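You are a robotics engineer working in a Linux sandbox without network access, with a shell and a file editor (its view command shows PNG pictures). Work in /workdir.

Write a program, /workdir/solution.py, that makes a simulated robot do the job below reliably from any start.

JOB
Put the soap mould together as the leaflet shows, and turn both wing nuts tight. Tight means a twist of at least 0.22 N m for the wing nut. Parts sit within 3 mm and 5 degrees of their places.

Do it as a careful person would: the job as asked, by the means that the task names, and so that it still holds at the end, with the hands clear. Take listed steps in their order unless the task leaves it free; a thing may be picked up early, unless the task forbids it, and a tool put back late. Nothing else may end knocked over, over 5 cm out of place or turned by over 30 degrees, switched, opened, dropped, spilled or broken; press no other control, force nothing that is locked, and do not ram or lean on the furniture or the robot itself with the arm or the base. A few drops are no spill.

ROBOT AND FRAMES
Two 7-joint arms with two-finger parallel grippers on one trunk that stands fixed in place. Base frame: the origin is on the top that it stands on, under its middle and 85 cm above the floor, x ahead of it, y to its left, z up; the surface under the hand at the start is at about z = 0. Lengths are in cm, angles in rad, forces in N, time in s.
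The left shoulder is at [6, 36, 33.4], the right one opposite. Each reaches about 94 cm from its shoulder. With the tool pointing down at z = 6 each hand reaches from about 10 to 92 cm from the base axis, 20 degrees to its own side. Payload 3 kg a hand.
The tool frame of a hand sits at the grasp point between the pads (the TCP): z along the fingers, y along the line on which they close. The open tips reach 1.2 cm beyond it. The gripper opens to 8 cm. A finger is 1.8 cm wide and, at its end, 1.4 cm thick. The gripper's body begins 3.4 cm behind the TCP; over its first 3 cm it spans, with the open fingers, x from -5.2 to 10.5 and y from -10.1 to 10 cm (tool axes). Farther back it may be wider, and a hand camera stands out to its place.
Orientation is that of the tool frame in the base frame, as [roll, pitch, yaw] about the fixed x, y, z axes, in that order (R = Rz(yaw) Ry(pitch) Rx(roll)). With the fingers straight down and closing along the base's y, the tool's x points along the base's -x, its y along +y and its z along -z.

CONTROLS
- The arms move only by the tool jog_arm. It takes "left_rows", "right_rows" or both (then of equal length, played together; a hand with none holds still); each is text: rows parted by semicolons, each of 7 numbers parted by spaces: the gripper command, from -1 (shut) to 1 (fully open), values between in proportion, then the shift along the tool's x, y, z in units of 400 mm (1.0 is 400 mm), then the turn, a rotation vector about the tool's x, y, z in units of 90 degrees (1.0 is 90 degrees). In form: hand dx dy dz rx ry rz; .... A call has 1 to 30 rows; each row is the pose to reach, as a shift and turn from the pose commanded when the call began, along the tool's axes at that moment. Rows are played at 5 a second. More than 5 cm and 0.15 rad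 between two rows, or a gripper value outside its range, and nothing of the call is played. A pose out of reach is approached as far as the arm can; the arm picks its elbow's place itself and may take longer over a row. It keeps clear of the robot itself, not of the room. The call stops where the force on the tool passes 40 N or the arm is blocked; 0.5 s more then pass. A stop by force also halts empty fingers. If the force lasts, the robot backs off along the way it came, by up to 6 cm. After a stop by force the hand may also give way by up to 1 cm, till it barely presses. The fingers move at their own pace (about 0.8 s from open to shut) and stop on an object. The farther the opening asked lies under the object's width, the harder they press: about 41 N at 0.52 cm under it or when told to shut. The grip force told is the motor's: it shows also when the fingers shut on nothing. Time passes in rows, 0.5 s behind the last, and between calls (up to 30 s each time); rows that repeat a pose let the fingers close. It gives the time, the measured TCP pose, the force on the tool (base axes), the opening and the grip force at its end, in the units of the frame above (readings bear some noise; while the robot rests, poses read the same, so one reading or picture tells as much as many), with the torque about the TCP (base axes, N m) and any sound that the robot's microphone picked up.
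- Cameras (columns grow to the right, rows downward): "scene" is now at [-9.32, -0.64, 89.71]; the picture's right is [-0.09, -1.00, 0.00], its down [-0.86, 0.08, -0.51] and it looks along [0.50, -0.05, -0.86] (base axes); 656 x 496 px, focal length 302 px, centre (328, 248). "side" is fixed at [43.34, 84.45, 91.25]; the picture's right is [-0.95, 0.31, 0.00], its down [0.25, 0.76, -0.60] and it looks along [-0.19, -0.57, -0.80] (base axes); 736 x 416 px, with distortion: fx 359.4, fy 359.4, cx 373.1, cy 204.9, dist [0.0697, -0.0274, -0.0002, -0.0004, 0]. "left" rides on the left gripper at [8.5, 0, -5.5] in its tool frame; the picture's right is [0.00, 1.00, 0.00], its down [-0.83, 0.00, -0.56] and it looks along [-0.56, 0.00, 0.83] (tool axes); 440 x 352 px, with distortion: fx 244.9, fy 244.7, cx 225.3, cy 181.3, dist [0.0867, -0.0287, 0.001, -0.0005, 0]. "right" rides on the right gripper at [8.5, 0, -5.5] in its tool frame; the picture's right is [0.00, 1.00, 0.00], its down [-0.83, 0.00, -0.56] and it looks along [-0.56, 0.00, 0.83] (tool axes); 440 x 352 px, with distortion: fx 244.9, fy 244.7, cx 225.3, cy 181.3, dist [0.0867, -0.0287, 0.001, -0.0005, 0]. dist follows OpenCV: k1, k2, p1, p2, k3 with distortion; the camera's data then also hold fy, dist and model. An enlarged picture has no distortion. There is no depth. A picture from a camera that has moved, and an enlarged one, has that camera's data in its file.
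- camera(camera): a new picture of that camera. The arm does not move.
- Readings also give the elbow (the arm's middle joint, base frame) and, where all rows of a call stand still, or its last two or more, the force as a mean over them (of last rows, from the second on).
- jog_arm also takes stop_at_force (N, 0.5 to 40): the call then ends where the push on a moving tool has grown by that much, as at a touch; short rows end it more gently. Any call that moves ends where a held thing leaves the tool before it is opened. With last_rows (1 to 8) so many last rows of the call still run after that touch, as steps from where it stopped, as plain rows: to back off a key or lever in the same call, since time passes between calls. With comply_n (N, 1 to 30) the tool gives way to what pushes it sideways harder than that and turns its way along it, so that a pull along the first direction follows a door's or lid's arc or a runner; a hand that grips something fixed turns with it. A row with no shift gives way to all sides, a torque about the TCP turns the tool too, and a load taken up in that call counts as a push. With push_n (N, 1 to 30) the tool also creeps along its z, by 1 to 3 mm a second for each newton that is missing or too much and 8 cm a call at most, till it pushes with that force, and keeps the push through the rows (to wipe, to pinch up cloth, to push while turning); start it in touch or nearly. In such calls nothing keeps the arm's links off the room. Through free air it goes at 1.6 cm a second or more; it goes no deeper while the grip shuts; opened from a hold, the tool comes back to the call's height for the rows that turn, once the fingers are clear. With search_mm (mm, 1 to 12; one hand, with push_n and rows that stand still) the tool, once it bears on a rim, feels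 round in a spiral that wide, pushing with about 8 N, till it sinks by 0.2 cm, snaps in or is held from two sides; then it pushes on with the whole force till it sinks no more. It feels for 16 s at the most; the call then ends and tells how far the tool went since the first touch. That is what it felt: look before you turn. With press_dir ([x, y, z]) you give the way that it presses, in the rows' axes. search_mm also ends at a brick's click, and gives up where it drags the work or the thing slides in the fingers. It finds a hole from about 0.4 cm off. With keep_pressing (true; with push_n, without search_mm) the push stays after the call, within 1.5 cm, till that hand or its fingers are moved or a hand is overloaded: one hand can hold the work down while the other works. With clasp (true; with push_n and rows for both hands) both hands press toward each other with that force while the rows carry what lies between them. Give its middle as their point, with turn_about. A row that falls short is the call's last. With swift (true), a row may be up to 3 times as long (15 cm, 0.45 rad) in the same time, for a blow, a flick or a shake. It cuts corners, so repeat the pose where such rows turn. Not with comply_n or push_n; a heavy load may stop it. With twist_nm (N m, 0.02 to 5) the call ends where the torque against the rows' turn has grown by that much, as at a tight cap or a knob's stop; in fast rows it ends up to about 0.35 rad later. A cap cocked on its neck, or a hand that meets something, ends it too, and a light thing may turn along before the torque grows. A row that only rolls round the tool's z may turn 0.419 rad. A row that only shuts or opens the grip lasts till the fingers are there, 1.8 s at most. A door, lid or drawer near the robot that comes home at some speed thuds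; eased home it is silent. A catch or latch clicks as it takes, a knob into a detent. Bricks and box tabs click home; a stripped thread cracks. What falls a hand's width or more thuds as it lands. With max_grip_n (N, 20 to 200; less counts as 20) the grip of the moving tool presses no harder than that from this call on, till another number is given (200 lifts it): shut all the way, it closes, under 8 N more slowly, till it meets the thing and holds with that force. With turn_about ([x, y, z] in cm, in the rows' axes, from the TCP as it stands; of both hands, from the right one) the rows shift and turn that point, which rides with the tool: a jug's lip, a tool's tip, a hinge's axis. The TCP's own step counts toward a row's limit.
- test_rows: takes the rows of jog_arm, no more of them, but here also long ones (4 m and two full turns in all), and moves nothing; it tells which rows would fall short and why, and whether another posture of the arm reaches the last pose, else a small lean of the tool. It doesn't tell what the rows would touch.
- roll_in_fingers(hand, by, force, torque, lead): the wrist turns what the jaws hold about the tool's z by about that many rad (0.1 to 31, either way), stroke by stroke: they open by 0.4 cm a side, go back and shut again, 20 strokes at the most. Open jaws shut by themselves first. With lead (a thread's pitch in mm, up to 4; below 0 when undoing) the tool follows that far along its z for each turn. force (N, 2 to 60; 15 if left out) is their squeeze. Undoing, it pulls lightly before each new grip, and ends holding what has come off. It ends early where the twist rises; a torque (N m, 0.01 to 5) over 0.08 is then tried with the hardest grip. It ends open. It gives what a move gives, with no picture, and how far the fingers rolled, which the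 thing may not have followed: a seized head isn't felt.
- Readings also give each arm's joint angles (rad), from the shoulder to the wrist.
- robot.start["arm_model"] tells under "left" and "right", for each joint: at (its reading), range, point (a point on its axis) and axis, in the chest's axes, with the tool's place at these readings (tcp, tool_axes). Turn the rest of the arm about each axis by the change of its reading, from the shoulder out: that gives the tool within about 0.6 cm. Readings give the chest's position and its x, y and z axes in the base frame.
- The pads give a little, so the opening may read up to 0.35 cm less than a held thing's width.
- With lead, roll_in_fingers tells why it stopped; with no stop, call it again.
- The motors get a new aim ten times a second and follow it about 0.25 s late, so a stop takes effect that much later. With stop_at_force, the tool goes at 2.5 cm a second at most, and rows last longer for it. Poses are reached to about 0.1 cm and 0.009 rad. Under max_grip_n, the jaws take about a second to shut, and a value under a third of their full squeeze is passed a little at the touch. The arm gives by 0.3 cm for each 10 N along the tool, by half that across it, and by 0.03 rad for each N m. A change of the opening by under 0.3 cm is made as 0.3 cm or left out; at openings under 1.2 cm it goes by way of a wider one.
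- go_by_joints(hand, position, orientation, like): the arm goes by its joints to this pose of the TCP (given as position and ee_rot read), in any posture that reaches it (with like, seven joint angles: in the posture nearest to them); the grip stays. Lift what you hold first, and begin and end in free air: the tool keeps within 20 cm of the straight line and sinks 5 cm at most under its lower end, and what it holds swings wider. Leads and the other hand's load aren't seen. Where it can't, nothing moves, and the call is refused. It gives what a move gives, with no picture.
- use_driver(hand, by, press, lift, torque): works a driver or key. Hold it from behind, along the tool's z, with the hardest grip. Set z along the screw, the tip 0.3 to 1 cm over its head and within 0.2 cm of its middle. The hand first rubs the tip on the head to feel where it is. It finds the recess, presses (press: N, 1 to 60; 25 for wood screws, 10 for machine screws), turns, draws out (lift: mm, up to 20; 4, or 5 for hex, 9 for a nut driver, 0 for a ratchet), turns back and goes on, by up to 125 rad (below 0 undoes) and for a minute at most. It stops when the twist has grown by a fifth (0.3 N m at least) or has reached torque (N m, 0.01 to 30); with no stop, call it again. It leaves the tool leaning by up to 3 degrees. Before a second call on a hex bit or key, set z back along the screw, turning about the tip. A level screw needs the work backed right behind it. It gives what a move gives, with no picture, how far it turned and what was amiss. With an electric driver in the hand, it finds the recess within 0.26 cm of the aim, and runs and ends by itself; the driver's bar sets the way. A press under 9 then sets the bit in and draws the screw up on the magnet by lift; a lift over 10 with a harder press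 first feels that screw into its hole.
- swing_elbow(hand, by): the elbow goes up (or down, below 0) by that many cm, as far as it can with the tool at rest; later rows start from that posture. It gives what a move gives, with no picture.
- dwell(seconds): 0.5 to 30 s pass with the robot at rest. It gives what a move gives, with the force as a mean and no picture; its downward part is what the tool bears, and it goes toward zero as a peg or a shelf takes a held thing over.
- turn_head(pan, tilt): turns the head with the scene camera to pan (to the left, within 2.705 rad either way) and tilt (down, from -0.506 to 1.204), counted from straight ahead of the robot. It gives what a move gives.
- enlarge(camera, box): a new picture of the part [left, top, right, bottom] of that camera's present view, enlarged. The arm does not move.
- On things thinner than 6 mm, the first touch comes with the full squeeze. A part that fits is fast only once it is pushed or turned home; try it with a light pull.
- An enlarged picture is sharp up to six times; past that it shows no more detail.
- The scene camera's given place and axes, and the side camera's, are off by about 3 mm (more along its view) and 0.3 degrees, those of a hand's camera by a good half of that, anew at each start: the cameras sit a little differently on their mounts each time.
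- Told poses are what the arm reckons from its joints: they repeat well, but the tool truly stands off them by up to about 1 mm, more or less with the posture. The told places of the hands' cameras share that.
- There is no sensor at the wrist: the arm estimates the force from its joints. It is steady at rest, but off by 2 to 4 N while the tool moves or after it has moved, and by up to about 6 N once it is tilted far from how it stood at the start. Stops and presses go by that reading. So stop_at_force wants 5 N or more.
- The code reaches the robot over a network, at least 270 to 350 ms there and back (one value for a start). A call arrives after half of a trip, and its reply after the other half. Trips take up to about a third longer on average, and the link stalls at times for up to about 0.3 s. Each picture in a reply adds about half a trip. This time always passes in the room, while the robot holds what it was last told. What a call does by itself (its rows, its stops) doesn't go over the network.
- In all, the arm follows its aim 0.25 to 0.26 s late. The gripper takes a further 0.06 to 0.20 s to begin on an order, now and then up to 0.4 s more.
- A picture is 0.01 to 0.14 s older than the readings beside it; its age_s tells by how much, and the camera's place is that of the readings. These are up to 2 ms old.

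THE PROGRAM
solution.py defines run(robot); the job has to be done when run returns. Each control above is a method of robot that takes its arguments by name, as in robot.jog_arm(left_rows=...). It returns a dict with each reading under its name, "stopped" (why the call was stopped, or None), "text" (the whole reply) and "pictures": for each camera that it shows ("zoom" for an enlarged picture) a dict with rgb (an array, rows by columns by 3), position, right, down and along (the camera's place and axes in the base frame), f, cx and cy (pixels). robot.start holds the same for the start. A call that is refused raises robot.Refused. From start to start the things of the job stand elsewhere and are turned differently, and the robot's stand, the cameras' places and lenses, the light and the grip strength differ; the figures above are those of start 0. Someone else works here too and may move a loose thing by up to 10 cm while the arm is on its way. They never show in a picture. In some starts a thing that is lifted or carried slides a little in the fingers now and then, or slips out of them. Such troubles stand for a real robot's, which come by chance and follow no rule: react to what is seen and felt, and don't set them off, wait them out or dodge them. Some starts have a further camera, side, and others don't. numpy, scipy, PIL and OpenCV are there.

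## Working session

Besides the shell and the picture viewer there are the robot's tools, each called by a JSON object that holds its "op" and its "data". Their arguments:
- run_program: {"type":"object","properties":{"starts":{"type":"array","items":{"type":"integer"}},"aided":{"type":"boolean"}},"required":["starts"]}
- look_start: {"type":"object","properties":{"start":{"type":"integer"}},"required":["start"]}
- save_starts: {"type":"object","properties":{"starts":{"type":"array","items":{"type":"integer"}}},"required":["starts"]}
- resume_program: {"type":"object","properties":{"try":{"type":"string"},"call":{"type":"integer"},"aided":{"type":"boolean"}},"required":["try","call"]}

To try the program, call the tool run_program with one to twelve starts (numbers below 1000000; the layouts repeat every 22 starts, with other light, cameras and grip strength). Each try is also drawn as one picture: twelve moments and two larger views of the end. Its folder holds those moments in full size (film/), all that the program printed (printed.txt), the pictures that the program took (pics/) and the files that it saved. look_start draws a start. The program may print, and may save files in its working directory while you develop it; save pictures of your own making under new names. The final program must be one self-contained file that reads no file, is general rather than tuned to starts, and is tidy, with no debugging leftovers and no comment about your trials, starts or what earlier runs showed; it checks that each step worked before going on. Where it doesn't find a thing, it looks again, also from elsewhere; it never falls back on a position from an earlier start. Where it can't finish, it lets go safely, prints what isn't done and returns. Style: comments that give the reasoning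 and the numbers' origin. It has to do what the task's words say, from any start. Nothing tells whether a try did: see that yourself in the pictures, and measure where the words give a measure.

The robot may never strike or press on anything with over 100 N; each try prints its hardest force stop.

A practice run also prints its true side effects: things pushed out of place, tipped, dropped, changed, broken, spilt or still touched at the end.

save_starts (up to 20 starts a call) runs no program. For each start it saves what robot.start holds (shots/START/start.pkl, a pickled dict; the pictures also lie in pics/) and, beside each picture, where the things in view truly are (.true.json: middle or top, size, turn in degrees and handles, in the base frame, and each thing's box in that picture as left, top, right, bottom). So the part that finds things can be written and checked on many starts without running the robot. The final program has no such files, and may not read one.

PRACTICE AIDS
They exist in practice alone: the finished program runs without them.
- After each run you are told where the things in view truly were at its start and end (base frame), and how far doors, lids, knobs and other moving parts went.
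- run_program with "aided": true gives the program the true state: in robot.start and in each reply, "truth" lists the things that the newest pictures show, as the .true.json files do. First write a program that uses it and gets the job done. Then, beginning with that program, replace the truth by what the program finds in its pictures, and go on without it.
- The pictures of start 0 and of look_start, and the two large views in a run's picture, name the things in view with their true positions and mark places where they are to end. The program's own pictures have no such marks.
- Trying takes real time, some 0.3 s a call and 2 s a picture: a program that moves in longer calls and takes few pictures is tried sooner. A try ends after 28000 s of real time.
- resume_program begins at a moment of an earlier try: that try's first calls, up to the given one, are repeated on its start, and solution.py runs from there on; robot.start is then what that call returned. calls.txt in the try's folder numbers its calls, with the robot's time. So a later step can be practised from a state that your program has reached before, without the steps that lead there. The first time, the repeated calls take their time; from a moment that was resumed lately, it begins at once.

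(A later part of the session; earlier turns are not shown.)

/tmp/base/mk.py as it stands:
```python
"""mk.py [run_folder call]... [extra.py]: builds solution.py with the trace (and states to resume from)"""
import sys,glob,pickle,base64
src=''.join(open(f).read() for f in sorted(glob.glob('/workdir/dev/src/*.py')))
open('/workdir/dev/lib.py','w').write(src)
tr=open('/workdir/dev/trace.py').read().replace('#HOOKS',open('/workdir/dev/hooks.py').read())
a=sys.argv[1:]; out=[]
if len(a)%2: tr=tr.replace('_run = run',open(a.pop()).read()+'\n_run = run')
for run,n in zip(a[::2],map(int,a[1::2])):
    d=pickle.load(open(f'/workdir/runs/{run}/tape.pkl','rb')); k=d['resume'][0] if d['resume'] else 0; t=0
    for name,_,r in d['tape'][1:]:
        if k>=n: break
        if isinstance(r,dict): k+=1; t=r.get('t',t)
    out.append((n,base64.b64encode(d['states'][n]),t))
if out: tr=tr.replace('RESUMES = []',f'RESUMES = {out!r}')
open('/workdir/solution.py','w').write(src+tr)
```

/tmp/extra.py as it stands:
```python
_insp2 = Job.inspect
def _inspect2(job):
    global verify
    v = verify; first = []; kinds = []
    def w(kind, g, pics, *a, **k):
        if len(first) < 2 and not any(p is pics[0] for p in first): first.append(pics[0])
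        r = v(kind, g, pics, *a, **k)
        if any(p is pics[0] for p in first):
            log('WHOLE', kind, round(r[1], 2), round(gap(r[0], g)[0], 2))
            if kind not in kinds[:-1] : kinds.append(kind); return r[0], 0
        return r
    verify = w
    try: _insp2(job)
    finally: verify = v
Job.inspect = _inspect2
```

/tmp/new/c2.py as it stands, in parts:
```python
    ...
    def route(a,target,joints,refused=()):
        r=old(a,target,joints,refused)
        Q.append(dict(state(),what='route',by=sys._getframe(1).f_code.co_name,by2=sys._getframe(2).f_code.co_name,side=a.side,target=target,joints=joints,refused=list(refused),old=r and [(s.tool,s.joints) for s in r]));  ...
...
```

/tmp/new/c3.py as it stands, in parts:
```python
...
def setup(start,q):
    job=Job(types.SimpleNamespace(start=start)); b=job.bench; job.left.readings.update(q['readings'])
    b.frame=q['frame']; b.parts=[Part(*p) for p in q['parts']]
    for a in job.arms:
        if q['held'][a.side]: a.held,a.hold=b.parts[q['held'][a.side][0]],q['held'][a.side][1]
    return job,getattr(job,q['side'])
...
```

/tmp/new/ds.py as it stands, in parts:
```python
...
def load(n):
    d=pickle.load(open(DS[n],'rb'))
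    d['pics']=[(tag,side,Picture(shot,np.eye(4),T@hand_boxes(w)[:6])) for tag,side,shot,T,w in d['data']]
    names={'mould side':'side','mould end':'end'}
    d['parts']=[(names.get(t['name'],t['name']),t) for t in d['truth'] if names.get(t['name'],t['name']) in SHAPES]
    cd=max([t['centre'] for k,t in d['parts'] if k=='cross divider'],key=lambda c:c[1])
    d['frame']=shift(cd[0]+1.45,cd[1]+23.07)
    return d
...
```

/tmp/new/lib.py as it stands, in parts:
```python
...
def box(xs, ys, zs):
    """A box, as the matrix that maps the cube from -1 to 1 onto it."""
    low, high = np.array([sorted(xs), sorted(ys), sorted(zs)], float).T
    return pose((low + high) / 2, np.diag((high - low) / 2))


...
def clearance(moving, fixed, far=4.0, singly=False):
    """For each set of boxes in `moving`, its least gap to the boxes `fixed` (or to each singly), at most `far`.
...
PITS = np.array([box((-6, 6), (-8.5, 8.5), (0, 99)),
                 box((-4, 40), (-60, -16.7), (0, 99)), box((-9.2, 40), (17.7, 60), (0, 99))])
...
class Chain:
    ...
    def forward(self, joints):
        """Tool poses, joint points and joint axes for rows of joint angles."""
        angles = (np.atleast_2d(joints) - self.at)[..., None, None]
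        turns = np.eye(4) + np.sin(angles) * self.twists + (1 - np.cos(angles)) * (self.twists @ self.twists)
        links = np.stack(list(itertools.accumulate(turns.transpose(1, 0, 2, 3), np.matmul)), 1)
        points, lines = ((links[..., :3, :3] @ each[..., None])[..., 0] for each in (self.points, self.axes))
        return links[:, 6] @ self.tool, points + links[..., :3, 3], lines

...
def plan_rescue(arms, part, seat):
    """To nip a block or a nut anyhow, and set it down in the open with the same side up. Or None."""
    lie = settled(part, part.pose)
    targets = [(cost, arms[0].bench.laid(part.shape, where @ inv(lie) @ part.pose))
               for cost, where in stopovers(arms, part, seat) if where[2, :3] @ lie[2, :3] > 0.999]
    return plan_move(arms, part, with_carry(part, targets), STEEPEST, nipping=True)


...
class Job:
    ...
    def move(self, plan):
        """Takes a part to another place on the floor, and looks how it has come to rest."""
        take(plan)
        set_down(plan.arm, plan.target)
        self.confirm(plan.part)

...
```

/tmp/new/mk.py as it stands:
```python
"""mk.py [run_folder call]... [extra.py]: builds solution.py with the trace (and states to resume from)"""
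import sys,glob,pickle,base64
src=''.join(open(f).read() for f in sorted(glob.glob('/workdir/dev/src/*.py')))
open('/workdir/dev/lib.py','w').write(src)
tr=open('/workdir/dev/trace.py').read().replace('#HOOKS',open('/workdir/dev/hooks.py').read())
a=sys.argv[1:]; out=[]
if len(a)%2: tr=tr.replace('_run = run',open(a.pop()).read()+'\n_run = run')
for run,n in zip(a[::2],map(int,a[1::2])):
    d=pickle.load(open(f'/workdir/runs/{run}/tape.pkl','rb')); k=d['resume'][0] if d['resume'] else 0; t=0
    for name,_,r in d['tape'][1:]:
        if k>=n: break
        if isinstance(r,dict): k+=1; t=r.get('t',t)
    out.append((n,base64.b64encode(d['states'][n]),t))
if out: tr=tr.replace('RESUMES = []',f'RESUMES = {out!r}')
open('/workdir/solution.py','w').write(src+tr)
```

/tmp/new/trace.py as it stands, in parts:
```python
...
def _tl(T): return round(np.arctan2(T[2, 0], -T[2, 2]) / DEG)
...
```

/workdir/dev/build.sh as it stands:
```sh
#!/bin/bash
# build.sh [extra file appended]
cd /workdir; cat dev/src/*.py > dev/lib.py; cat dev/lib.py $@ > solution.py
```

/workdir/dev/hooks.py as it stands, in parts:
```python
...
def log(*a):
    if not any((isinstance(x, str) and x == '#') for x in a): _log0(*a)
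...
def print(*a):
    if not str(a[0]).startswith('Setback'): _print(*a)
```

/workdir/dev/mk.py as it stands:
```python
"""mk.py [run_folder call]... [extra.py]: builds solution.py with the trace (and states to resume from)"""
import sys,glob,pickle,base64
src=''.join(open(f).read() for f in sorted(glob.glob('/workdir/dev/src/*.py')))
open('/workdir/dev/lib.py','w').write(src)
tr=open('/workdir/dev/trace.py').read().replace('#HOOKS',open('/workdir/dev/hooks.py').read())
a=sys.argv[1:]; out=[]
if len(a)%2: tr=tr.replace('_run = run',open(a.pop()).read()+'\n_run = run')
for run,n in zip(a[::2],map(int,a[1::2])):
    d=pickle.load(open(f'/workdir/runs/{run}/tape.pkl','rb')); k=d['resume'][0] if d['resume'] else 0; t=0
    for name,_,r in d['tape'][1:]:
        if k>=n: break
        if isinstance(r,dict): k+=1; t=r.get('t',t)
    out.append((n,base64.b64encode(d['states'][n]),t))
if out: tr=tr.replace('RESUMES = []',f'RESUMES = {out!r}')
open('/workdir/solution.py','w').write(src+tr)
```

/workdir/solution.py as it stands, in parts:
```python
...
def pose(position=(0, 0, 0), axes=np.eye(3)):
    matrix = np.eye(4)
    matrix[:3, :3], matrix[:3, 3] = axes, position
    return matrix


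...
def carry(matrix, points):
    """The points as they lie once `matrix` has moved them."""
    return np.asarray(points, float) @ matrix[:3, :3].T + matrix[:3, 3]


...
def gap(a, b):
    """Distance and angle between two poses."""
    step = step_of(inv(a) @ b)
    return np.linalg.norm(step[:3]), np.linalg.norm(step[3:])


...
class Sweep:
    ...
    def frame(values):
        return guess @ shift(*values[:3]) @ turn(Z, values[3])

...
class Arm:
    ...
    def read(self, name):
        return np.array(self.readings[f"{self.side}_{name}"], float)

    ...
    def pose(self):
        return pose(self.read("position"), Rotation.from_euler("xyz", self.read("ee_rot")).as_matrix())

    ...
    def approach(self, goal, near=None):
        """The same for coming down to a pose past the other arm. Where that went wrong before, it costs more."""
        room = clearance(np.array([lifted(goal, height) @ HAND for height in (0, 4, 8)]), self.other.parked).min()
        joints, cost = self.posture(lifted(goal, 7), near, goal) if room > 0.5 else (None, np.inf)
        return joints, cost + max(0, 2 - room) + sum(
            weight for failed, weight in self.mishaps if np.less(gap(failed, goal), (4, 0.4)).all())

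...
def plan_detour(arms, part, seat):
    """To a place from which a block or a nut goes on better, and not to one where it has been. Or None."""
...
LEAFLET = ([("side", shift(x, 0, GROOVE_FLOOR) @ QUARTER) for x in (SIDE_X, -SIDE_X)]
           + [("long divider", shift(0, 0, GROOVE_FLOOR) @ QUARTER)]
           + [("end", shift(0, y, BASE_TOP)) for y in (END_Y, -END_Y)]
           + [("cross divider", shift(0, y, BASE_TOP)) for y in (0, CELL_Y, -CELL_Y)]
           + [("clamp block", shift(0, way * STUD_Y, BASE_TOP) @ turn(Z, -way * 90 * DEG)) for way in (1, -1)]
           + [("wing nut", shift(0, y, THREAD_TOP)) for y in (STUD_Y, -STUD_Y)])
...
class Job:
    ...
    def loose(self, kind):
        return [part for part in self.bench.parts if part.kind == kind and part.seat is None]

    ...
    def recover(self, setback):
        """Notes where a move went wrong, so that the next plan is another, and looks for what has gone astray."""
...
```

```bash
cd /workdir; cat > dev/x3.py <<'E'
def _try(job,f):
    job.left.errand = job.right.errand = None
    try: f(); return 'ok'
    except Setback as s: job.recover(s); job.left.mishaps=[]; job.right.mishaps=[]; return str(s)
def _assemble(job):
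    global ways_to_hold
    b=job.bench; rg=random.Random(int(abs(b.frame[1,3])*1000)); w0=ways_to_hold
    def nip(nut,seat):
        global ways_to_hold
        old=nut.pose; ways=w0(b,nut,old,True); rg.shuffle(ways)
        ways=[x for x in ways[:60] if min(a.approach(old@x[1].tool)[1] for a in job.arms)<4][:2]
        ways_to_hold=lambda bench,part,where,nipping=False: [(0,g) for c,g in ways] if nipping else w0(bench,part,where)
        try: plan=plan_rescue(job.arms,nut,seat)
        finally: ways_to_hold=w0
        if not plan: log('NIP NONE'); return
        T=old@plan.grasp.tool; foot=carry(old,nut.shape.corners)[:,2].min(); k=len(_TAPE)
        r=_try(job,lambda: job.move(plan))
        ws=[x[2].get(plan.arm.side+'_gripper_width') for x in _TAPE[k:] if isinstance(x[2],dict) and x[0] in('jog_arm','go_by_joints')]
        log('NIP',nut.kind,'up',old[2,:3],'g',plan.grasp.tool[:3,3],'close',plan.grasp.tool[:3,1],'along',plan.grasp.tool[:3,2],'tilt',_tl(T),'h',round(T[2,3]-foot,2),'w',plan.grasp.width,'c',round(plan.grasp.cost,1),r,'off',np.round(gap(nut.pose,plan.target),2),[w for w,_ in itertools.groupby(ws) if w is not None][:12])
    nuts=job.loose('wing nut')
    for k,nut in enumerate(nuts):
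        seat=LEAFLET[10+k][1]
        for _ in range(7):
            if nut in b.parts: nip(nut,seat)
        if k==0:
            for _ in range(4):
                if nut in b.parts and nut.pose[2,2]<.9:
                    plan=plan_detour(job.arms,nut,seat)
                    if plan: _try(job,lambda: job.move(plan))
            for _ in range(5):
                if nut in b.parts: nip(nut,seat)
    for _ in range(2): nip(job.loose('clamp block')[0],LEAFLET[8][1])
Job.assemble=_assemble
Job.inspect=lambda job: None
E
python dev/mk.py dev/x3.py; python -c "import ast;ast.parse(open('solution.py').read())"
```

```text
(no output)
```

{"op": "run_program", "data": {"starts": [3,9]}}

```text
start 3: the program ran to its end; ended at 1014 s after 492 calls; force stops 1, the hardest at 40 N; side effects: none; picture: runs/047_start3/film.png
truly, at the start (base frame, cm): mould side middle [33.3, 28.8, 3.7], turned 0.0 degrees; mould side middle [33.3, 21.0, 3.7], turned 0.0 degrees; long divider middle [33.3, 24.9, 3.7], turned 0.0 degrees; mould end middle [35.3, -13.7, 3.4], turned 0.0 degrees; mould end middle [35.3, -17.0, 3.4], turned 0.0 degrees; cross divider middle [35.3, -19.9, 3.4], turned 0.0 degrees; cross divider middle [35.3, -22.6, 3.4], turned 0.0 degrees; cross divider middle [35.3, -25.3, 3.4], turned 0.0 degrees; clamp block middle [16.0, -10.0, 2.5], turned 177.0 degrees; clamp block middle [24.6, -4.7, 3.6], turned -75.0 degrees; wing nut middle [22.6, -25.7, 1.7], turned -27.0 degrees; wing nut middle [21.5, -14.7, 1.7], turned 22.0 degrees; stain spray trigger middle [50.3, 20.3, 18.3], turned to -0.0 degrees (shut 0.0, open 18.0); sprayer pump handle middle [63.0, 7.0, 24.1], slid to 0.0 (shut 0.0, open 9.0); sprayer trigger button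 middle [63.0, 1.2, 21.0], slid to -0.0 (shut 0.0, open 0.4); grater drum middle [38.0, -38.0, 13.5], turned to 0.0 degrees (shut 0.0, open 360.0)
truly, at the end (base frame, cm): mould side middle [33.3, 28.8, 3.7], turned 0.0 degrees; mould side middle [33.3, 21.0, 3.7], turned 0.0 degrees; long divider middle [33.3, 24.9, 3.7], turned 0.0 degrees; mould end middle [35.3, -13.7, 3.4], turned 0.0 degrees; mould end middle [35.3, -17.0, 3.4], turned 0.0 degrees; cross divider middle [35.3, -19.9, 3.4], turned 0.0 degrees; cross divider middle [35.3, -22.6, 3.4], turned 0.0 degrees; cross divider middle [35.3, -25.3, 3.4], turned 0.0 degrees; clamp block middle [13.8, -12.0, 2.5], turned -57.0 degrees; clamp block middle [24.0, -12.0, 3.6], turned -45.0 degrees; wing nut middle [24.2, 6.9, 1.7], turned 130.0 degrees; wing nut middle [17.1, 12.2, 1.1], turned -110.0 degrees; water pitcher middle [28.6, 79.0, 8.5], turned -125.0 degrees; detergent pump middle [64.1, 78.0, 22.9], slid to -0.0 (shut 0.0, open 1.3); softener pump middle [64.0, 64.0, 22.9], slid to -0.0 (shut 0.0, open 1.3); hand-crank washer lid middle [52.8, 105.0, 24.0], turned to -0.0 degrees (shut 0.0, open 100.0)
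truly, parts that move: stain spray trigger turns from 0 (shut) to 18 (open) degrees: -0 at the start, -0 to -0 on the way, -0 at the end; sprayer pump handle slides from 0 (shut) to 90 (open) mm: 0 at the start, 0 to 0 on the way, 0 at the end; sprayer trigger button slides from 0 (shut) to 4 (open) mm: -0 at the start, -0 to -0 on the way, -0 at the end; grater drum turns from 0 (shut) to 360 (open) degrees: 0 at the start, 0 to 0 on the way, 0 at the end; shutter crank turns from 0 (shut) to 360 (open) degrees: 0 at the start, 0 to 0 on the way, 0 at the end; soap flaker crank turns from 0 (shut) to 360 (open) degrees: 0 at the start, 0 to 0 on the way, 0 at the end; flake drawer slides from 0 (shut) to 80 (open) mm: 0 at the start, 0 to 0 on the way, 0 at the end; softener pump slides from 0 (shut) to 13 (open) mm: -0 at the start, -0 to -0 on the way, -0 at the end
The mould is together and both wing nuts are tight.
calls 492 t 1013.5 cpu 164 MB 297

start 9: the program ran to its end; ended at 1034 s after 498 calls; force stops 1, the hardest at 40 N; side effects: none; picture: runs/047_start9/film.png
truly, at the start (base frame, cm): mould side middle [33.3, 23.8, 3.7], turned 0.0 degrees; mould side middle [33.3, 16.0, 3.7], turned 0.0 degrees; long divider middle [33.3, 19.9, 3.7], turned 0.0 degrees; mould end middle [29.6, -18.6, 3.3], turned 179.0 degrees; mould end middle [35.3, -22.0, 3.4], turned 0.0 degrees; cross divider middle [35.3, -24.9, 3.4], turned 0.0 degrees; cross divider middle [35.3, -27.6, 3.4], turned 0.0 degrees; cross divider middle [35.3, -30.3, 3.4], turned 0.0 degrees; clamp block middle [23.1, 8.2, 3.6], turned -90.0 degrees; clamp block middle [23.1, 0.2, 3.6], turned -90.0 degrees; wing nut middle [19.3, -14.3, 1.0], turned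 84.0 degrees; wing nut middle [21.5, -29.5, 1.7], turned -59.0 degrees; sprayer pump handle middle [63.0, 2.0, 24.1], slid to 0.0 (shut 0.0, open 9.0); stain spray trigger middle [50.3, 15.3, 18.3], turned to -0.0 degrees (shut 0.0, open 18.0); sprayer vent button middle [66.4, 2.0, 19.0], slid to -0.0 (shut 0.0, open 0.4); stain spray middle [53.5, 15.8, 11.8], turned -170.0 degrees
truly, at the end (base frame, cm): mould side middle [33.3, 23.8, 3.7], turned 0.0 degrees; mould side middle [33.3, 16.0, 3.7], turned 0.0 degrees; long divider middle [33.3, 19.9, 3.7], turned 0.0 degrees; mould end middle [29.6, -18.6, 3.3], turned 179.0 degrees; mould end middle [35.3, -22.0, 3.4], turned 0.0 degrees; cross divider middle [35.3, -24.9, 3.4], turned 0.0 degrees; cross divider middle [35.3, -27.6, 3.4], turned 0.0 degrees; cross divider middle [35.3, -30.3, 3.4], turned 0.0 degrees; clamp block middle [22.6, 8.3, 3.6], turned -34.0 degrees; clamp block middle [23.6, -4.7, 3.6], turned -60.0 degrees; wing nut middle [17.6, -11.1, 1.1], turned 100.0 degrees; wing nut middle [23.8, -10.6, 1.7], turned 152.0 degrees; water pitcher middle [28.6, 74.0, 8.5], turned -125.0 degrees; hand-crank washer lid middle [52.8, 100.0, 24.0], turned to -0.0 degrees (shut 0.0, open 100.0); detergent pump middle [64.0, 73.0, 22.9], slid to -0.0 (shut 0.0, open 1.3); softener pump middle [64.0, 59.0, 22.9], slid to -0.0 (shut 0.0, open 1.3)
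truly, parts that move: sprayer pump handle slides from 0 (shut) to 90 (open) mm: 0 at the start, 0 to 0 on the way, 0 at the end; stain spray trigger turns from 0 (shut) to 18 (open) degrees: -0 at the start, -0 to -0 on the way, -0 at the end; sprayer vent button slides from 0 (shut) to 4 (open) mm: -0 at the start, -0 to -0 on the way, -0 at the end; shutter crank turns from 0 (shut) to 360 (open) degrees: 0 at the start, 0 to 0 on the way, 0 at the end; grater drum turns from 0 (shut) to 360 (open) degrees: 0 at the start, 0 to 0 on the way, 0 at the end; sprayer trigger button slides from 0 (shut) to 4 (open) mm: -0 at the start, -0 to -0 on the way, -0 at the end; soap flaker crank turns from 0 (shut) to 360 (open) degrees: 0 at the start, 0 to 0 on the way, 0 at the end; flake drawer slides from 0 (shut) to 80 (open) mm: 0 at the start, 0 to 0 on the way, 0 at the end
The mould is together and both wing nuts are tight.
calls 498 t 1033.4 cpu 167 MB 295
```

```bash
cd /workdir; dev/build.sh; grep -h "NIP\|SETBACK\|NONE" runs/047_start3/log.txt runs/047_start9/log.txt | cut -c1-300 | sed 's/wing nut//; s/  */ /g'
```

```text
 63 136.7 NIP up [0.02 1. 0. ] g [0.07 1.09 1.55] close [ 0.99 -0.02 0.14] along [-0.02 -1. -0. ] tilt 0 h 1.9 w 4.1 c 0.8 ok off [0.25 0.3 ] [7.99, 4.88, 4.03, 4.92]
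 81 171.8 NIP up [-0.28 0.96 0. ] g [-1.3 0.29 0.68] close [-0.53 -0.15 0.83] along [ 0.13 -0.99 -0.1 ] tilt -10 h 1.44 w 3.0 c 1.7 ok off [1.95 0.94] [3.8, 3.83, 1.39, 3.8]
 100 209.9 NIP up [-0.28 0.96 0. ] g [-0.58 0.98 1.27] close [ 0.75 0.21 -0.63] along [ 0.28 -0.96 0. ] tilt 0 h 1.9 w 3.5 c 1.0 ok off [0.37 0.81] [4.29, 1.42, 4.32]
 122 255.7 NIP up [0.28 0.96 0. ] g [1.07 0.98 1.64] close [-0.91 0.26 0.33] along [-0.33 -0.93 -0.16] tilt -10 h 2.04 w 2.6 c 1.8 ok off [0.45 0.42] [7.99, 3.37, 1.25, 1.22, 3.4]
 140 290.0 NIP up [0.28 0.96 0. ] g [2.18 0.52 1.51] close [-0.34 0.1 0.94] along [-0.28 -0.96 -0. ] tilt 0 h 1.9 w 1.5 c 0.3 ok off [0.15 0.07] [2.31, 1.35, 2.34]
 162 332.1 NIP up [0.28 0.96 0. ] g [1.12 1.13 1.14] close [ 0.72 -0.21 -0.66] along [-0.62 -0.62 -0.48] tilt 40 h 2.2 w 2.2 c 3.1 ok off [0.48 0.79] [4.32, 3.04, 1.32, 3.0]
 185 380.6 NIP up [-0.28 0.96 0. ] g [0.73 0.87 1. ] close [ 0.44 0.13 -0.89] along [ 0.12 -0.99 -0.08] tilt 10 h 1.44 w 1.6 c 1.2 ok off [0.12 0. ] [2.34, 2.38, 1.45, 2.44]
 244 510.4 NIP up [0. 0. 1.] g [-0.97 0.37 1.89] close [-0.58 -0.82 0. ] along [-0. 0. -1.] tilt 0 h 1.89 w 2.1 c 0.5 ok off [1.08 2.54] [2.84, 0.33, 2.94]
 262 546.4 NIP up [0. 0. 1.] g [-0.68 -0.04 2.18] close [-0.06 1. 0. ] along [-0.5 -0.03 -0.87] tilt 30 h 2.18 w 1.6 c 1.9 ok off [0.58 0.08] [2.44, 0.33, 2.44]
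 280 581.9 NIP up [0. 0. 1.] g [1.57 0.03 3.03] close [ 0.43 -0.9 0. ] along [ 0.31 0.15 -0.94] tilt 20 h 3.03 w 0.8 c 2.7 ok off [0.57 2.68] [1.62, 0.3, 1.58]
 299 619.5 NIP up [0. 0. 1.] g [ 1.53 -0.01 2.79] close [-0.2 -0.98 0. ] along [-0. 0. -1.] tilt 0 h 2.79 w 0.5 c 1.6 ok off [0.31 2.95] [1.29, 0.3, 1.29]
 317 653.2 NIP up [0. 0. 1.] g [-1.75 0.09 2.93] close [0.34 0.94 0. ] along [-0.16 0.06 -0.98] tilt 10 h 2.93 w 0.7 c 2.0 ok off [0.43 2.8 ] [1.58, 0.3, 1.49]
 325 676.1 recover SETBACK the is no longer where it was
 330 685.2 NIP up [0.01 1. 0.02] g [1.01 1.08 1.05] close [ 0.06 0.02 -1. ] along [-0.01 -1. -0.02] tilt 0 h 1.9 w 2.0 c 1.1 the wing nut is no longer where it was off [6.64 1.65] [3.0, 2.71]
 350 730.6 NIP up [-0.28 0.96 0. ] g [-1.95 0.73 1.43] close [-0.43 -0.12 -0.9 ] along [ 0.12 -0.99 0.08] tilt 10 h 2.04 w 1.4 c 0.7 ok off [0.04 0.02] [2.21, 1.35, 2.15]
 372 774.4 NIP up [-0.28 0.96 0. ] g [-1.06 1.09 1.13] close [0.69 0.2 0.69] along [ 0.49 -0.84 -0.25] tilt 20 h 2.14 w 2.2 c 2.4 ok off [0.29 0.34] [1.49, 3.0, 1.49, 2.97]
 391 809.7 NIP up [-0.28 0.96 0. ] g [-1.49 0.39 0.97] close [-0.07 -0.02 1. ] along [ 0.72 -0.7 0.04] tilt 30 h 1.59 w 2.2 c 0.3 ok off [1.33 0.74] [2.97, 1.29, 1.25, 2.97]
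 410 844.7 NIP up [-0.28 0.96 0. ] g [-0.96 1.17 1.04] close [0.81 0.23 0.54] along [ 0.5 -0.76 -0.42] tilt 30 h 2.19 w 2.4 c 2.3 ok off [0.64 0.61] [3.27, 1.39, 3.17]
 429 879.9 NIP up [-0.28 0.96 0. ] g [-1.07 0.36 0.97] close [0.41 0.12 0.91] along [ 0.42 -0.9 -0.07] tilt 10 h 1.44 w 1.6 c 0.3 ok off [0.19 0.1 ] [2.38, 1.45, 2.44]
 447 912.6 NIP up [-0.28 0.96 0. ] g [-0.89 0.56 0.94] close [ 0.4 0.11 -0.91] along [-0.2 -0.96 -0.21] tilt 30 h 1.59 w 2.8 c 0.5 ok off [1.02 0.87] [3.63, 3.66, 1.49, 3.56]
 472 966.5 NIP clamp block up [1. 0. 0.] g [-0.27 -0.01 2.63] close [-0. 1. 0.06] along [-0.94 -0.02 0.34] tilt 20 h 1.53 w 2.8 c 0.3 ok off [0.19 0.05] [2.15, 3.56, 3.53, 2.61, 3.6]
 490 1006.2 NIP clamp block up [0. 0. 1.] g [1.16 0.02 2.79] close [-0.26 0.97 0. ] along [ 0. 0. -1.] tilt 0 h 2.79 w 3.1 c 0.7 ok off [0.5 0.26] [3.89, 2.61, 3.89]
 66 148.0 NIP up [0.02 0.99 0.16] g [-0.13 1.1 0.22] close [ 0.99 0. -0.11] along [-0.02 -0.99 -0.16] tilt 0 h 1.91 w 3.9 c 2.0 ok off [0.78 0.74] [8.01, 4.69, 3.81, 3.78, 4.69]
 86 185.3 NIP up [ 0. 0.84 -0.54] g [1.19 0.74 0.91] close [ 0.51 -0.47 -0.72] along [ 0.15 -0.78 0.61] tilt -10 h 1.45 w 1.8 c 1.9 ok off [0.12 0.12] [2.59, 1.36, 2.55]
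 106 224.3 NIP up [ 0. 0.84 -0.54] g [-0.23 1.06 0.12] close [0.6 0.44 0.67] along [ 0.27 -0.9 0.34] tilt 20 h 2.15 w 2.0 c 0.3 ok off [0.25 0.03] [2.87, 1.82, 2.83]
 125 262.2 NIP up [ 0. 0.84 -0.54] g [1.06 0.93 0.36] close [-0.29 0.52 0.8 ] along [-0. -0.84 0.54] tilt 0 h 1.91 w 1.9 c 1.5 ok off [0.11 0. ] [2.83, 1.68, 2.69]
 144 298.3 NIP up [ 0. 0.84 -0.54] g [ 0.06 0.97 -0.01] close [ 0. -0.54 -0.84] along [-0.34 -0.79 0.51] tilt 20 h 2.15 w 1.8 c 1.8 ok off [0.55 0.64] [2.69, 1.19, 1.15, 2.55]
 151 315.8 recover SETBACK the is not in the fingers
 157 324.5 NIP up [0.28 0.96 0. ] g [0.82 0.43 0. ] close [-0.92 0.26 -0.28] along [-0.22 -0.96 -0.17] tilt -10 h 1.44 w 3.2 c 1.9 the wing nut is not in the fingers off [3.09 0.43] [3.95, 4.03, 0.0, 1.19]
 177 366.9 NIP up [0.28 0.96 0. ] g [0.17 0.72 1.98] close [-0.95 0.27 -0.17] along [-0.32 -0.89 0.34] tilt 20 h 1.54 w 4.0 c 0.7 ok off [0.2 0.03] [4.79, 3.95, 4.83]
 185 388.1 recover SETBACK the is not in the fingers
 251 527.4 NIP up [0. 0. 1.] g [-1.73 -0.48 2.93] close [-0.9 0.43 0. ] along [-0.07 -0.16 -0.98] tilt 10 h 2.93 w 1.1 c 3.1 ok off [2.38 1.94] [1.85, 0.24, 0.28, 1.85]
 269 562.4 NIP up [0. 0. 1.] g [ 1.34 -0.03 2.93] close [ 0.12 -0.99 0. ] along [-0.17 -0.02 -0.98] tilt -10 h 2.93 w 0.4 c 1.8 ok off [0.19 0.13] [1.26, 0.28, 1.29]
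 288 599.6 NIP up [0. 0. 1.] g [-0.3 0.12 2.03] close [0.38 0.92 0. ] along [ 0.16 -0.07 -0.98] tilt -10 h 2.03 w 1.6 c 1.3 ok off [0.08 3.12] [2.38, 1.4, 2.42]
 307 638.0 NIP up [0. 0. 1.] g [-0.29 0.13 2.03] close [-0.47 -0.88 0. ] along [ 0.15 -0.08 -0.98] tilt 10 h 2.03 w 1.6 c 1.5 ok off [0.16 3.08] [2.42, 1.4, 2.42]
 326 675.2 NIP up [0. 0. 1.] g [2.49 0.26 2.13] close [ 0.34 -0.94 0. ] along [ 0.32 0.12 -0.94] tilt 20 h 2.13 w 0.5 c 2.4 ok off [0.88 0.42] [1.29, 0.32, 1.29]
 346 718.3 NIP up [0.01 1. 0.02] g [0.2 1.07 1.26] close [ 0.7 -0.03 0.72] along [-0.01 -1. -0.02] tilt 0 h 1.9 w 3.6 c 1.2 ok off [2.71 1.56] [4.41, 1.33, 1.23, 4.41]
 365 754.8 NIP up [0.28 0.96 0. ] g [0.53 1.14 1.07] close [ 0.28 -0.08 0.96] along [-0.11 -0.99 -0.05] tilt 10 h 2.04 w 2.6 c 0.6 ok off [0.87 0.58] [3.43, 1.44, 3.43]
 384 789.1 NIP up [0.28 0.96 0. ] g [0.62 1.21 0.75] close [ 0.53 -0.15 -0.84] along [-0.53 -0.82 -0.19] tilt 20 h 2.14 w 1.8 c 1.1 ok off [0.1 0.32] [2.62, 1.4, 2.59]
 403 831.5 NIP up [0.28 0.96 0. ] g [1.71 0.28 0.99] close [-0.05 0.02 -1. ] along [-0.59 -0.81 0.02] tilt 20 h 1.54 w 2.1 c 0.2 ok off [1.16 0.71] [2.9, 2.87, 1.29, 2.9]
 422 865.3 NIP up [0.28 0.96 0. ] g [1.56 0.32 0.56] close [ 0.54 -0.16 0.83] along [ 0.01 -0.98 -0.19] tilt 20 h 1.54 w 2.9 c 1.8 ok off [1.37 0.64] [3.71, 1.47, 3.67]
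 430 886.9 recover SETBACK the is not in the fingers
 436 899.1 NIP up [0.28 0.96 0. ] g [1.09 1.13 0.59] close [ 0.89 -0.26 0.37] along [-0.06 -0.88 -0.47] tilt 30 h 2.19 w 3.3 c 2.4 the wing nut is not in the fingers off [1.67 1.05] [4.06, 0.0, 1.19]
 456 938.7 NIP up [0.28 0.96 0. ] g [1.91 0.6 1.48] close [ 0.68 -0.19 -0.71] along [-0.28 -0.96 0. ] tilt 0 h 1.9 w 1.3 c 0.3 ok off [0.13 0.02] [2.1, 1.23, 2.1]
 474 978.7 NIP clamp block up [0. 0. 1.] g [2.33 0. 2.03] close [ 0. -1. 0.] along [ 0.17 0. -0.98] tilt 10 h 2.03 w 2.6 c 0.2 ok off [0.1 0. ] [3.39, 2.59, 3.39]
 496 1026.1 NIP clamp block up [0. 0. 1.] g [0.76 0.49 2.79] close [ 0.97 -0.26 0. ] along [-0. -0. -1.] tilt 0 h 2.79 w 5.4 c 0.7 ok off [1.57 0.08] [8.01, 6.19, 3.92, 3.88, 6.19]
```

```bash
cd /workdir; for r in 047_start3 047_start9; do grep -n -B7 -A4 -i "40 N\|passed" runs/$r/log.txt | cut -c1-230; echo; done
```

```text
567- 458  942.3   . jog l [ 16.16 -10.02   1.44] F [-0.9  1.4  2.1] M [ 0.12  0.15 -0.08] w 3.53 {'stop_at_force': 14}  
568- 459  944.0   . jog l [ 16.2  -10.06   1.44] F [-0.7  0.9  3.1] M [0.05 0.15 0.07] w 2.61   
569- 460  945.6   . jog l [16.24 -9.98  5.27] F [ 0.6  0.3 -3.8] M [-0.03  0.13 -0.02] w 2.61   
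570- 460  945.6 set_down [-24.35 -12.66   1.86] r[ -99.7  -90.  -140.2]
571- 461  946.8   . go_ l [16.25 -9.98  9.22] F [ 0.2  1.8 -3.3] M [ 0.02  0.1  -0.11] w 2.61   
572- 462  951.0   . go_ l [ 13.74 -11.74   4.42] F [0.8 1.7 0.2] M [-0.12  0.12 -0.04] w 2.61   
573- 463  952.8   . jog l [ 13.75 -11.78   2.43] F [ 0.6  0.2 -0.6] M [-0.22 -0.01  0.06] w 2.61   
574: 464  954.6   . jog l [ 13.65 -11.72   1.47] F [ 0.  -1.6 -2.6] M [ 0.03 -0.03 -0.03] w 2.61 {'stop_at_force': 5} stopped in row 5 (left hand): the force on the tool passed its limit at 40 N (the readings 
575- 464  954.6   lower -> 0.02 0.0s
576- 465  955.8   . jog l [ 13.63 -11.72   1.54] F [ 0.7 -1.  -2.3] M [-0.07 -0.12  0.02] w 2.61   
577- 466  957.2   . jog l [ 13.62 -11.74   1.63] F [ 0.6 -1.  -2.2] M [-0.12  0.01  0.03] w 3.6   
578- 467  958.9   . jog l [ 13.66 -11.71   7.62] F [ 0.1  0.3 -2.9] M [-0.24 -0.01 -0.06] w 3.6   

215- 178  376.0   . jog l [ 16.48 -10.88  11.23] F [-1.2  0.5  0. ] M [ 0.06 -0.3   0.01] w 4.83   
216- 179  377.6   . go_ l [ 14.31 -11.39   6.53] F [-2.9  0.7  1.9] M [ 0.16 -0.51  0.18] w 4.83   
217- 180  377.6   fit_pose -> wing nut 0.57 [-23.85  -8.74   0.8 ] r[ 89.9 -16.2  57.9] moved [-0.05  0.01  0.04 -0.16 -0.2   0.17] 0.0s
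218- 181  380.4   . jog l [ 14.3  -11.46   4.08] F [-2.6  1.5  1.6] M [ 0.02 -0.47  0.13] w 4.83 {'stop_at_force': 8}  
219- 182  382.2   . jog l [ 14.37 -11.48   2.14] F [-1.2  0.8  2. ] M [ 0.1  -0.28  0.19] w 4.83 {'stop_at_force': 8}  
220- 183  385.1   . jog l [ 14.37 -11.54   1.48] F [-2.2  3.7  7.3] M [-0.05 -0.18  0.24] w 4.79 {'stop_at_force': 14}  
221- 184  387.0   . jog l [ 14.37 -11.62   1.49] F [-2.5  1.7  7.2] M [-0.19 -0.07  0.17] w 3.95   
222: 185  388.1   . jog l [ 14.48 -11.67   1.64] F [-2.5  0.7  1. ] M [ 0.08 -0.38  0.07] w 0.0  stopped in row 2 (left hand): the force on the tool passed its limit at 40 N (the readings 
223- 185  388.1 recover SETBACK the wing nut is not in the fingers
224- 186  389.6   . jog l [ 14.46 -11.64   1.71] F [-2.3  0.4  1.1] M [ 0.   -0.37  0.12] w 1.19   
225- 187  391.0   . jog l [ 14.42 -11.66   5.72] F [-2.4  1.2  1. ] M [ 0.05 -0.34  0.15] w 1.19   
226- 188  392.7   . go_ l [ 16.72 -11.25  11.28] F [-2.6  2.1  0.2] M [-0.08 -0.35 -0.05] w 1.19   
```

```bash
cd /workdir; cat > dev/c5.py <<'E'
from c3 import *
fs=sorted(glob.glob('/workdir/dev/q_*.pkl'))[int(sys.argv[1])::2]; A=[]
def over(a,stops):
    qs=[a.joints]+[s[1] for s in stops]; path=np.concatenate([np.linspace(x,y,60) for x,y in zip(qs,qs[1:])]); t=a.chain.forward(path)[0]
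    c=clearance(t[:,None]@box(*[(0,.1)]*3),a.bench.frame@PITS); d=np.r_[0,np.linalg.norm(np.diff(t[:,:3,3],axis=0),axis=1)]
    return d[c<0].sum(),d.sum(),t[:,2,3].max()
for f in fs:
    start,Q=pickle.load(open(f,'rb')); name=f[-16:-4]
    for k,q in enumerate(Q):
        if q['what']=='above' or q['by']!='travel' or not q['old'] or not q['held'][q['side']]: continue
        job,a=setup(start,q)
        if a.held.is_board: continue
        r0=a.route(q['target'],q['joints'],q['refused']); t0=time.time(); r=a.route(q['target'],q['joints'],q['refused'],wary=True); dt=time.time()-t0
        o=over(a,r0); n=over(a,r or r0); A.append((*o,len(r0),*n,len(r or r0),r is None,dt))
        if not r or o[0]>0 or len(r)!=len(r0): print(name,q['call'],a.side[0],a.held.kind[:4],(a.pose[:3,3]-a.bench.frame[:3,3]).round(),(q['target'][:3,3]-a.bench.frame[:3,3]).round(),'old',np.round(o),len(r0),'new',np.round(n),len(r or []),f'{dt:.1f}s',flush=True)
A=np.array(A); print(len(A),A.mean(0),A.max(0))
E
timeout 560 dev/par dev/c5.py 0 1 | cut -c1-170
```

```text
040_start105 250 l clam [-14.   1.   8.] [ -0. -11.  17.] old [ 5. 26. 17.] 2 new [ 0. 26. 17.] 2 0.1s
040_start105 313 l wing [-13. -21.   5.] [ 0. 11. 14.] old [19. 51. 23.] 2 new [ 0. 48. 14.] 3 0.1s
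040_start133 239 l clam [-13.  -8.   8.] [ 0. 11. 23.] old [13. 30. 23.] 2 new [ 0. 35. 23.] 3 0.1s
040_start133 259 l clam [-14.   9.   8.] [ -0. -12.  17.] old [ 7. 29. 17.] 2 new [ 0. 33. 17.] 3 0.1s
040_start133 308 l wing [-13. -21.   5.] [ 0. 11. 14.] old [19. 51. 23.] 2 new [ 0. 47. 14.] 3 0.1s
040_start133 416 l wing [  6. -16.   7.] [-13. -21.   6.] old [10. 25. 10.] 2 new [ 0. 54. 20.] 6 0.2s
_040_start89 231 l clam [-13.  -8.   8.] [ 0. 11. 23.] old [13. 30. 23.] 2 new [ 0. 35. 23.] 3 0.1s
_040_start89 252 l clam [-14.   9.   8.] [ -0. -12.  17.] old [ 7. 29. 17.] 2 new [ 0. 33. 17.] 3 0.1s
_040_start89 300 l wing [-13. -21.   5.] [ 0. 11. 14.] old [19. 51. 23.] 2 new [ 0. 48. 14.] 3 0.1s
042_start137 253 l clam [-14.   2.   8.] [  0. -11.  17.] old [ 5. 26. 17.] 2 new [ 0. 26. 17.] 2 0.1s
042_start137 321 l wing [-13. -21.   5.] [-0. 11. 14.] old [19. 51. 23.] 2 new [ 0. 48. 14.] 3 0.1s
042_start141 256 l clam [-14.   1.   8.] [ -0. -11.  17.] old [ 5. 26. 17.] 2 new [ 0. 26. 17.] 2 0.1s
042_start141 325 l wing [-13. -21.   5.] [ 0. 11. 14.] old [20. 43. 20.] 2 new [ 0. 47. 14.] 3 0.1s
043_start143 246 r clam [-14.   1.   8.] [ -0. -11.  17.] old [ 6. 25. 17.] 2 new [ 0. 26. 17.] 3 0.1s
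043_start143 299 l wing [-13. -21.   5.] [ 0. 11. 14.] old [21. 43. 20.] 2 new [ 0. 80. 32.] 5 0.3s
043_start145 225 l clam [-14.   1.   7.] [-0. 11. 23.] old [ 4. 25. 23.] 4 new [ 0. 31. 23.] 4 0.1s
043_start145 248 l clam [-14.   9.   8.] [  0. -11.  17.] old [ 4. 30. 17.] 2 new [ 0. 33. 17.] 2 0.1s
043_start145 321 l wing [-12. -21.   5.] [-0. 11. 14.] old [19. 44. 20.] 2 new [ 0. 47. 14.] 3 0.1s
043_start145 415 l wing [-11. -27.   4.] [-13.   9.   6.] old [19. 71. 30.] 3 new [ 0. 80. 30.] 7 0.3s
043_start145 438 l wing [-14.   9.   5.] [ -0. -11.  14.] old [ 3. 37. 17.] 2 new [ 0. 36. 14.] 3 0.1s
043_start147 320 l wing [ -7. -14.  16.] [-13. -27.   6.] old [ 0. 37. 21.] 2 new [ 0. 21. 16.] 3 0.1s
043_start147 322 l wing [ -5. -10.  21.] [-13. -27.   6.] old [ 2. 43. 22.] 2 new [ 0. 33. 21.] 2 0.1s
043_start147 324 l wing [  5. -10.  21.] [-13. -27.   6.] old [15. 44. 22.] 2 new [ 0. 34. 21.] 2 0.1s
043_start147 346 l wing [-13. -26.   5.] [ 0. 11. 14.] old [21. 46. 20.] 2 new [ 0. 49. 14.] 2 0.1s
043_start149 255 l clam [-14.   1.   8.] [ -0. -11.  17.] old [ 5. 26. 17.] 2 new [ 0. 26. 17.] 2 0.1s
043_start149 344 r wing [-13.   3.   5.] [ 0. 11. 14.] old [ 0. 26. 15.] 2 new [ 0. 23. 14.] 3 0.1s
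74 [ 3.8  28.36 17.58  2.15  0.   28.8  16.42  2.49  0.    0.07] [21.05 70.56 34.24  4.    0.   79.83 34.24  7.    0.    0.34]
040_start108 237 r clam [-14.   9.   7.] [-0. 11. 23.] old [ 9. 35. 27.] 3 new [ 0. 36. 23.] 3 0.1s
040_start108 281 r wing [-13. -13.   7.] [-0. 12. 14.] old [ 6. 33. 14.] 2 new [ 0. 53. 27.] 6 0.2s
_040_start45 230 l clam [-13.  -8.   8.] [-0. 11. 23.] old [13. 30. 23.] 2 new [ 0. 35. 23.] 3 0.1s
_040_start45 250 l clam [-14.   9.   8.] [  0. -12.  17.] old [ 4. 30. 17.] 2 new [ 0. 33. 17.] 2 0.1s
_040_start45 299 l wing [-13. -21.   5.] [-0. 11. 14.] old [18. 46. 15.] 2 new [ 0. 44. 14.] 3 0.1s
_040_start45 407 l wing [  6. -22.   6.] [-13. -21.   6.] old [22. 32. 15.] 2 new [ 9. 34. 15.] 2 0.1s
042_start136 258 l clam [-13. -28.   8.] [ -0. -11.  17.] old [ 0. 27. 17.] 3 new [ 0. 27. 17.] 4 0.1s
042_start136 308 l wing [-13. -21.   5.] [-0. 12. 14.] old [21. 46. 20.] 3 new [ 0. 71. 31.] 5 0.3s
042_start138 273 l clam [-11. -23.   5.] [-10. -21.   9.] old [10. 57. 18.] 5 new [10. 57. 18.] 0 0.3s
042_start138 295 l clam [-10. -22.   8.] [  0. -11.  17.] old [ 1. 23. 21.] 2 new [ 0. 24. 17.] 2 0.1s
042_start138 361 l wing [-14. -22.   5.] [-0. 11. 14.] old [18. 48. 15.] 2 new [ 0. 68. 31.] 5 0.3s
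042_start138 502 l wing [-10. -21.   5.] [  0. -11.  14.] old [ 0. 23. 18.] 2 new [ 0. 23. 14.] 2 0.1s
043_start142 223 l clam [-16. -22.   7.] [ 0. 11. 23.] old [20. 49. 27.] 2 new [ 0. 49. 23.] 3 0.1s
043_start142 243 l clam [-14.   9.   8.] [ -0. -12.  17.] old [ 8. 31. 18.] 2 new [ 0. 33. 17.] 3 0.1s
043_start142 264 l wing [-14.  -6.   5.] [ 0. 11. 14.] old [ 9. 33. 15.] 2 new [ 0. 30. 14.] 3 0.1s
043_start144 301 l clam [-13.   1.   8.] [ -0. -12.  17.] old [ 1. 30. 19.] 2 new [ 0. 26. 17.] 3 0.1s
043_start144 354 l wing [-13. -20.   5.] [-0. 11. 14.] old [14. 44. 15.] 3 new [ 0. 53. 15.] 3 0.1s
043_start146 252 l clam [-14.   1.   8.] [ -0. -11.  17.] old [ 5. 26. 17.] 2 new [ 0. 26. 17.] 2 0.1s
043_start146 296 l wing [-13. -21.   5.] [ 0. 11. 14.] old [20. 43. 20.] 2 new [ 0. 47. 14.] 3 0.1s
043_start146 412 l wing [-10. -22.   4.] [-10. -21.   8.] old [28. 76. 30.] 2 new [ 0. 39. 17.] 3 0.1s
043_start148 341 l wing [-13. -26.   5.] [-0. 11. 13.] old [21. 47. 20.] 3 new [21. 47. 20.] 0 0.5s
66 [ 3.77 27.58 16.46  2.33  0.6  28.28 16.12  2.61  0.03  0.09] [27.93 75.88 30.21  5.   21.41 70.87 31.43  6.    1.    0.47]
```

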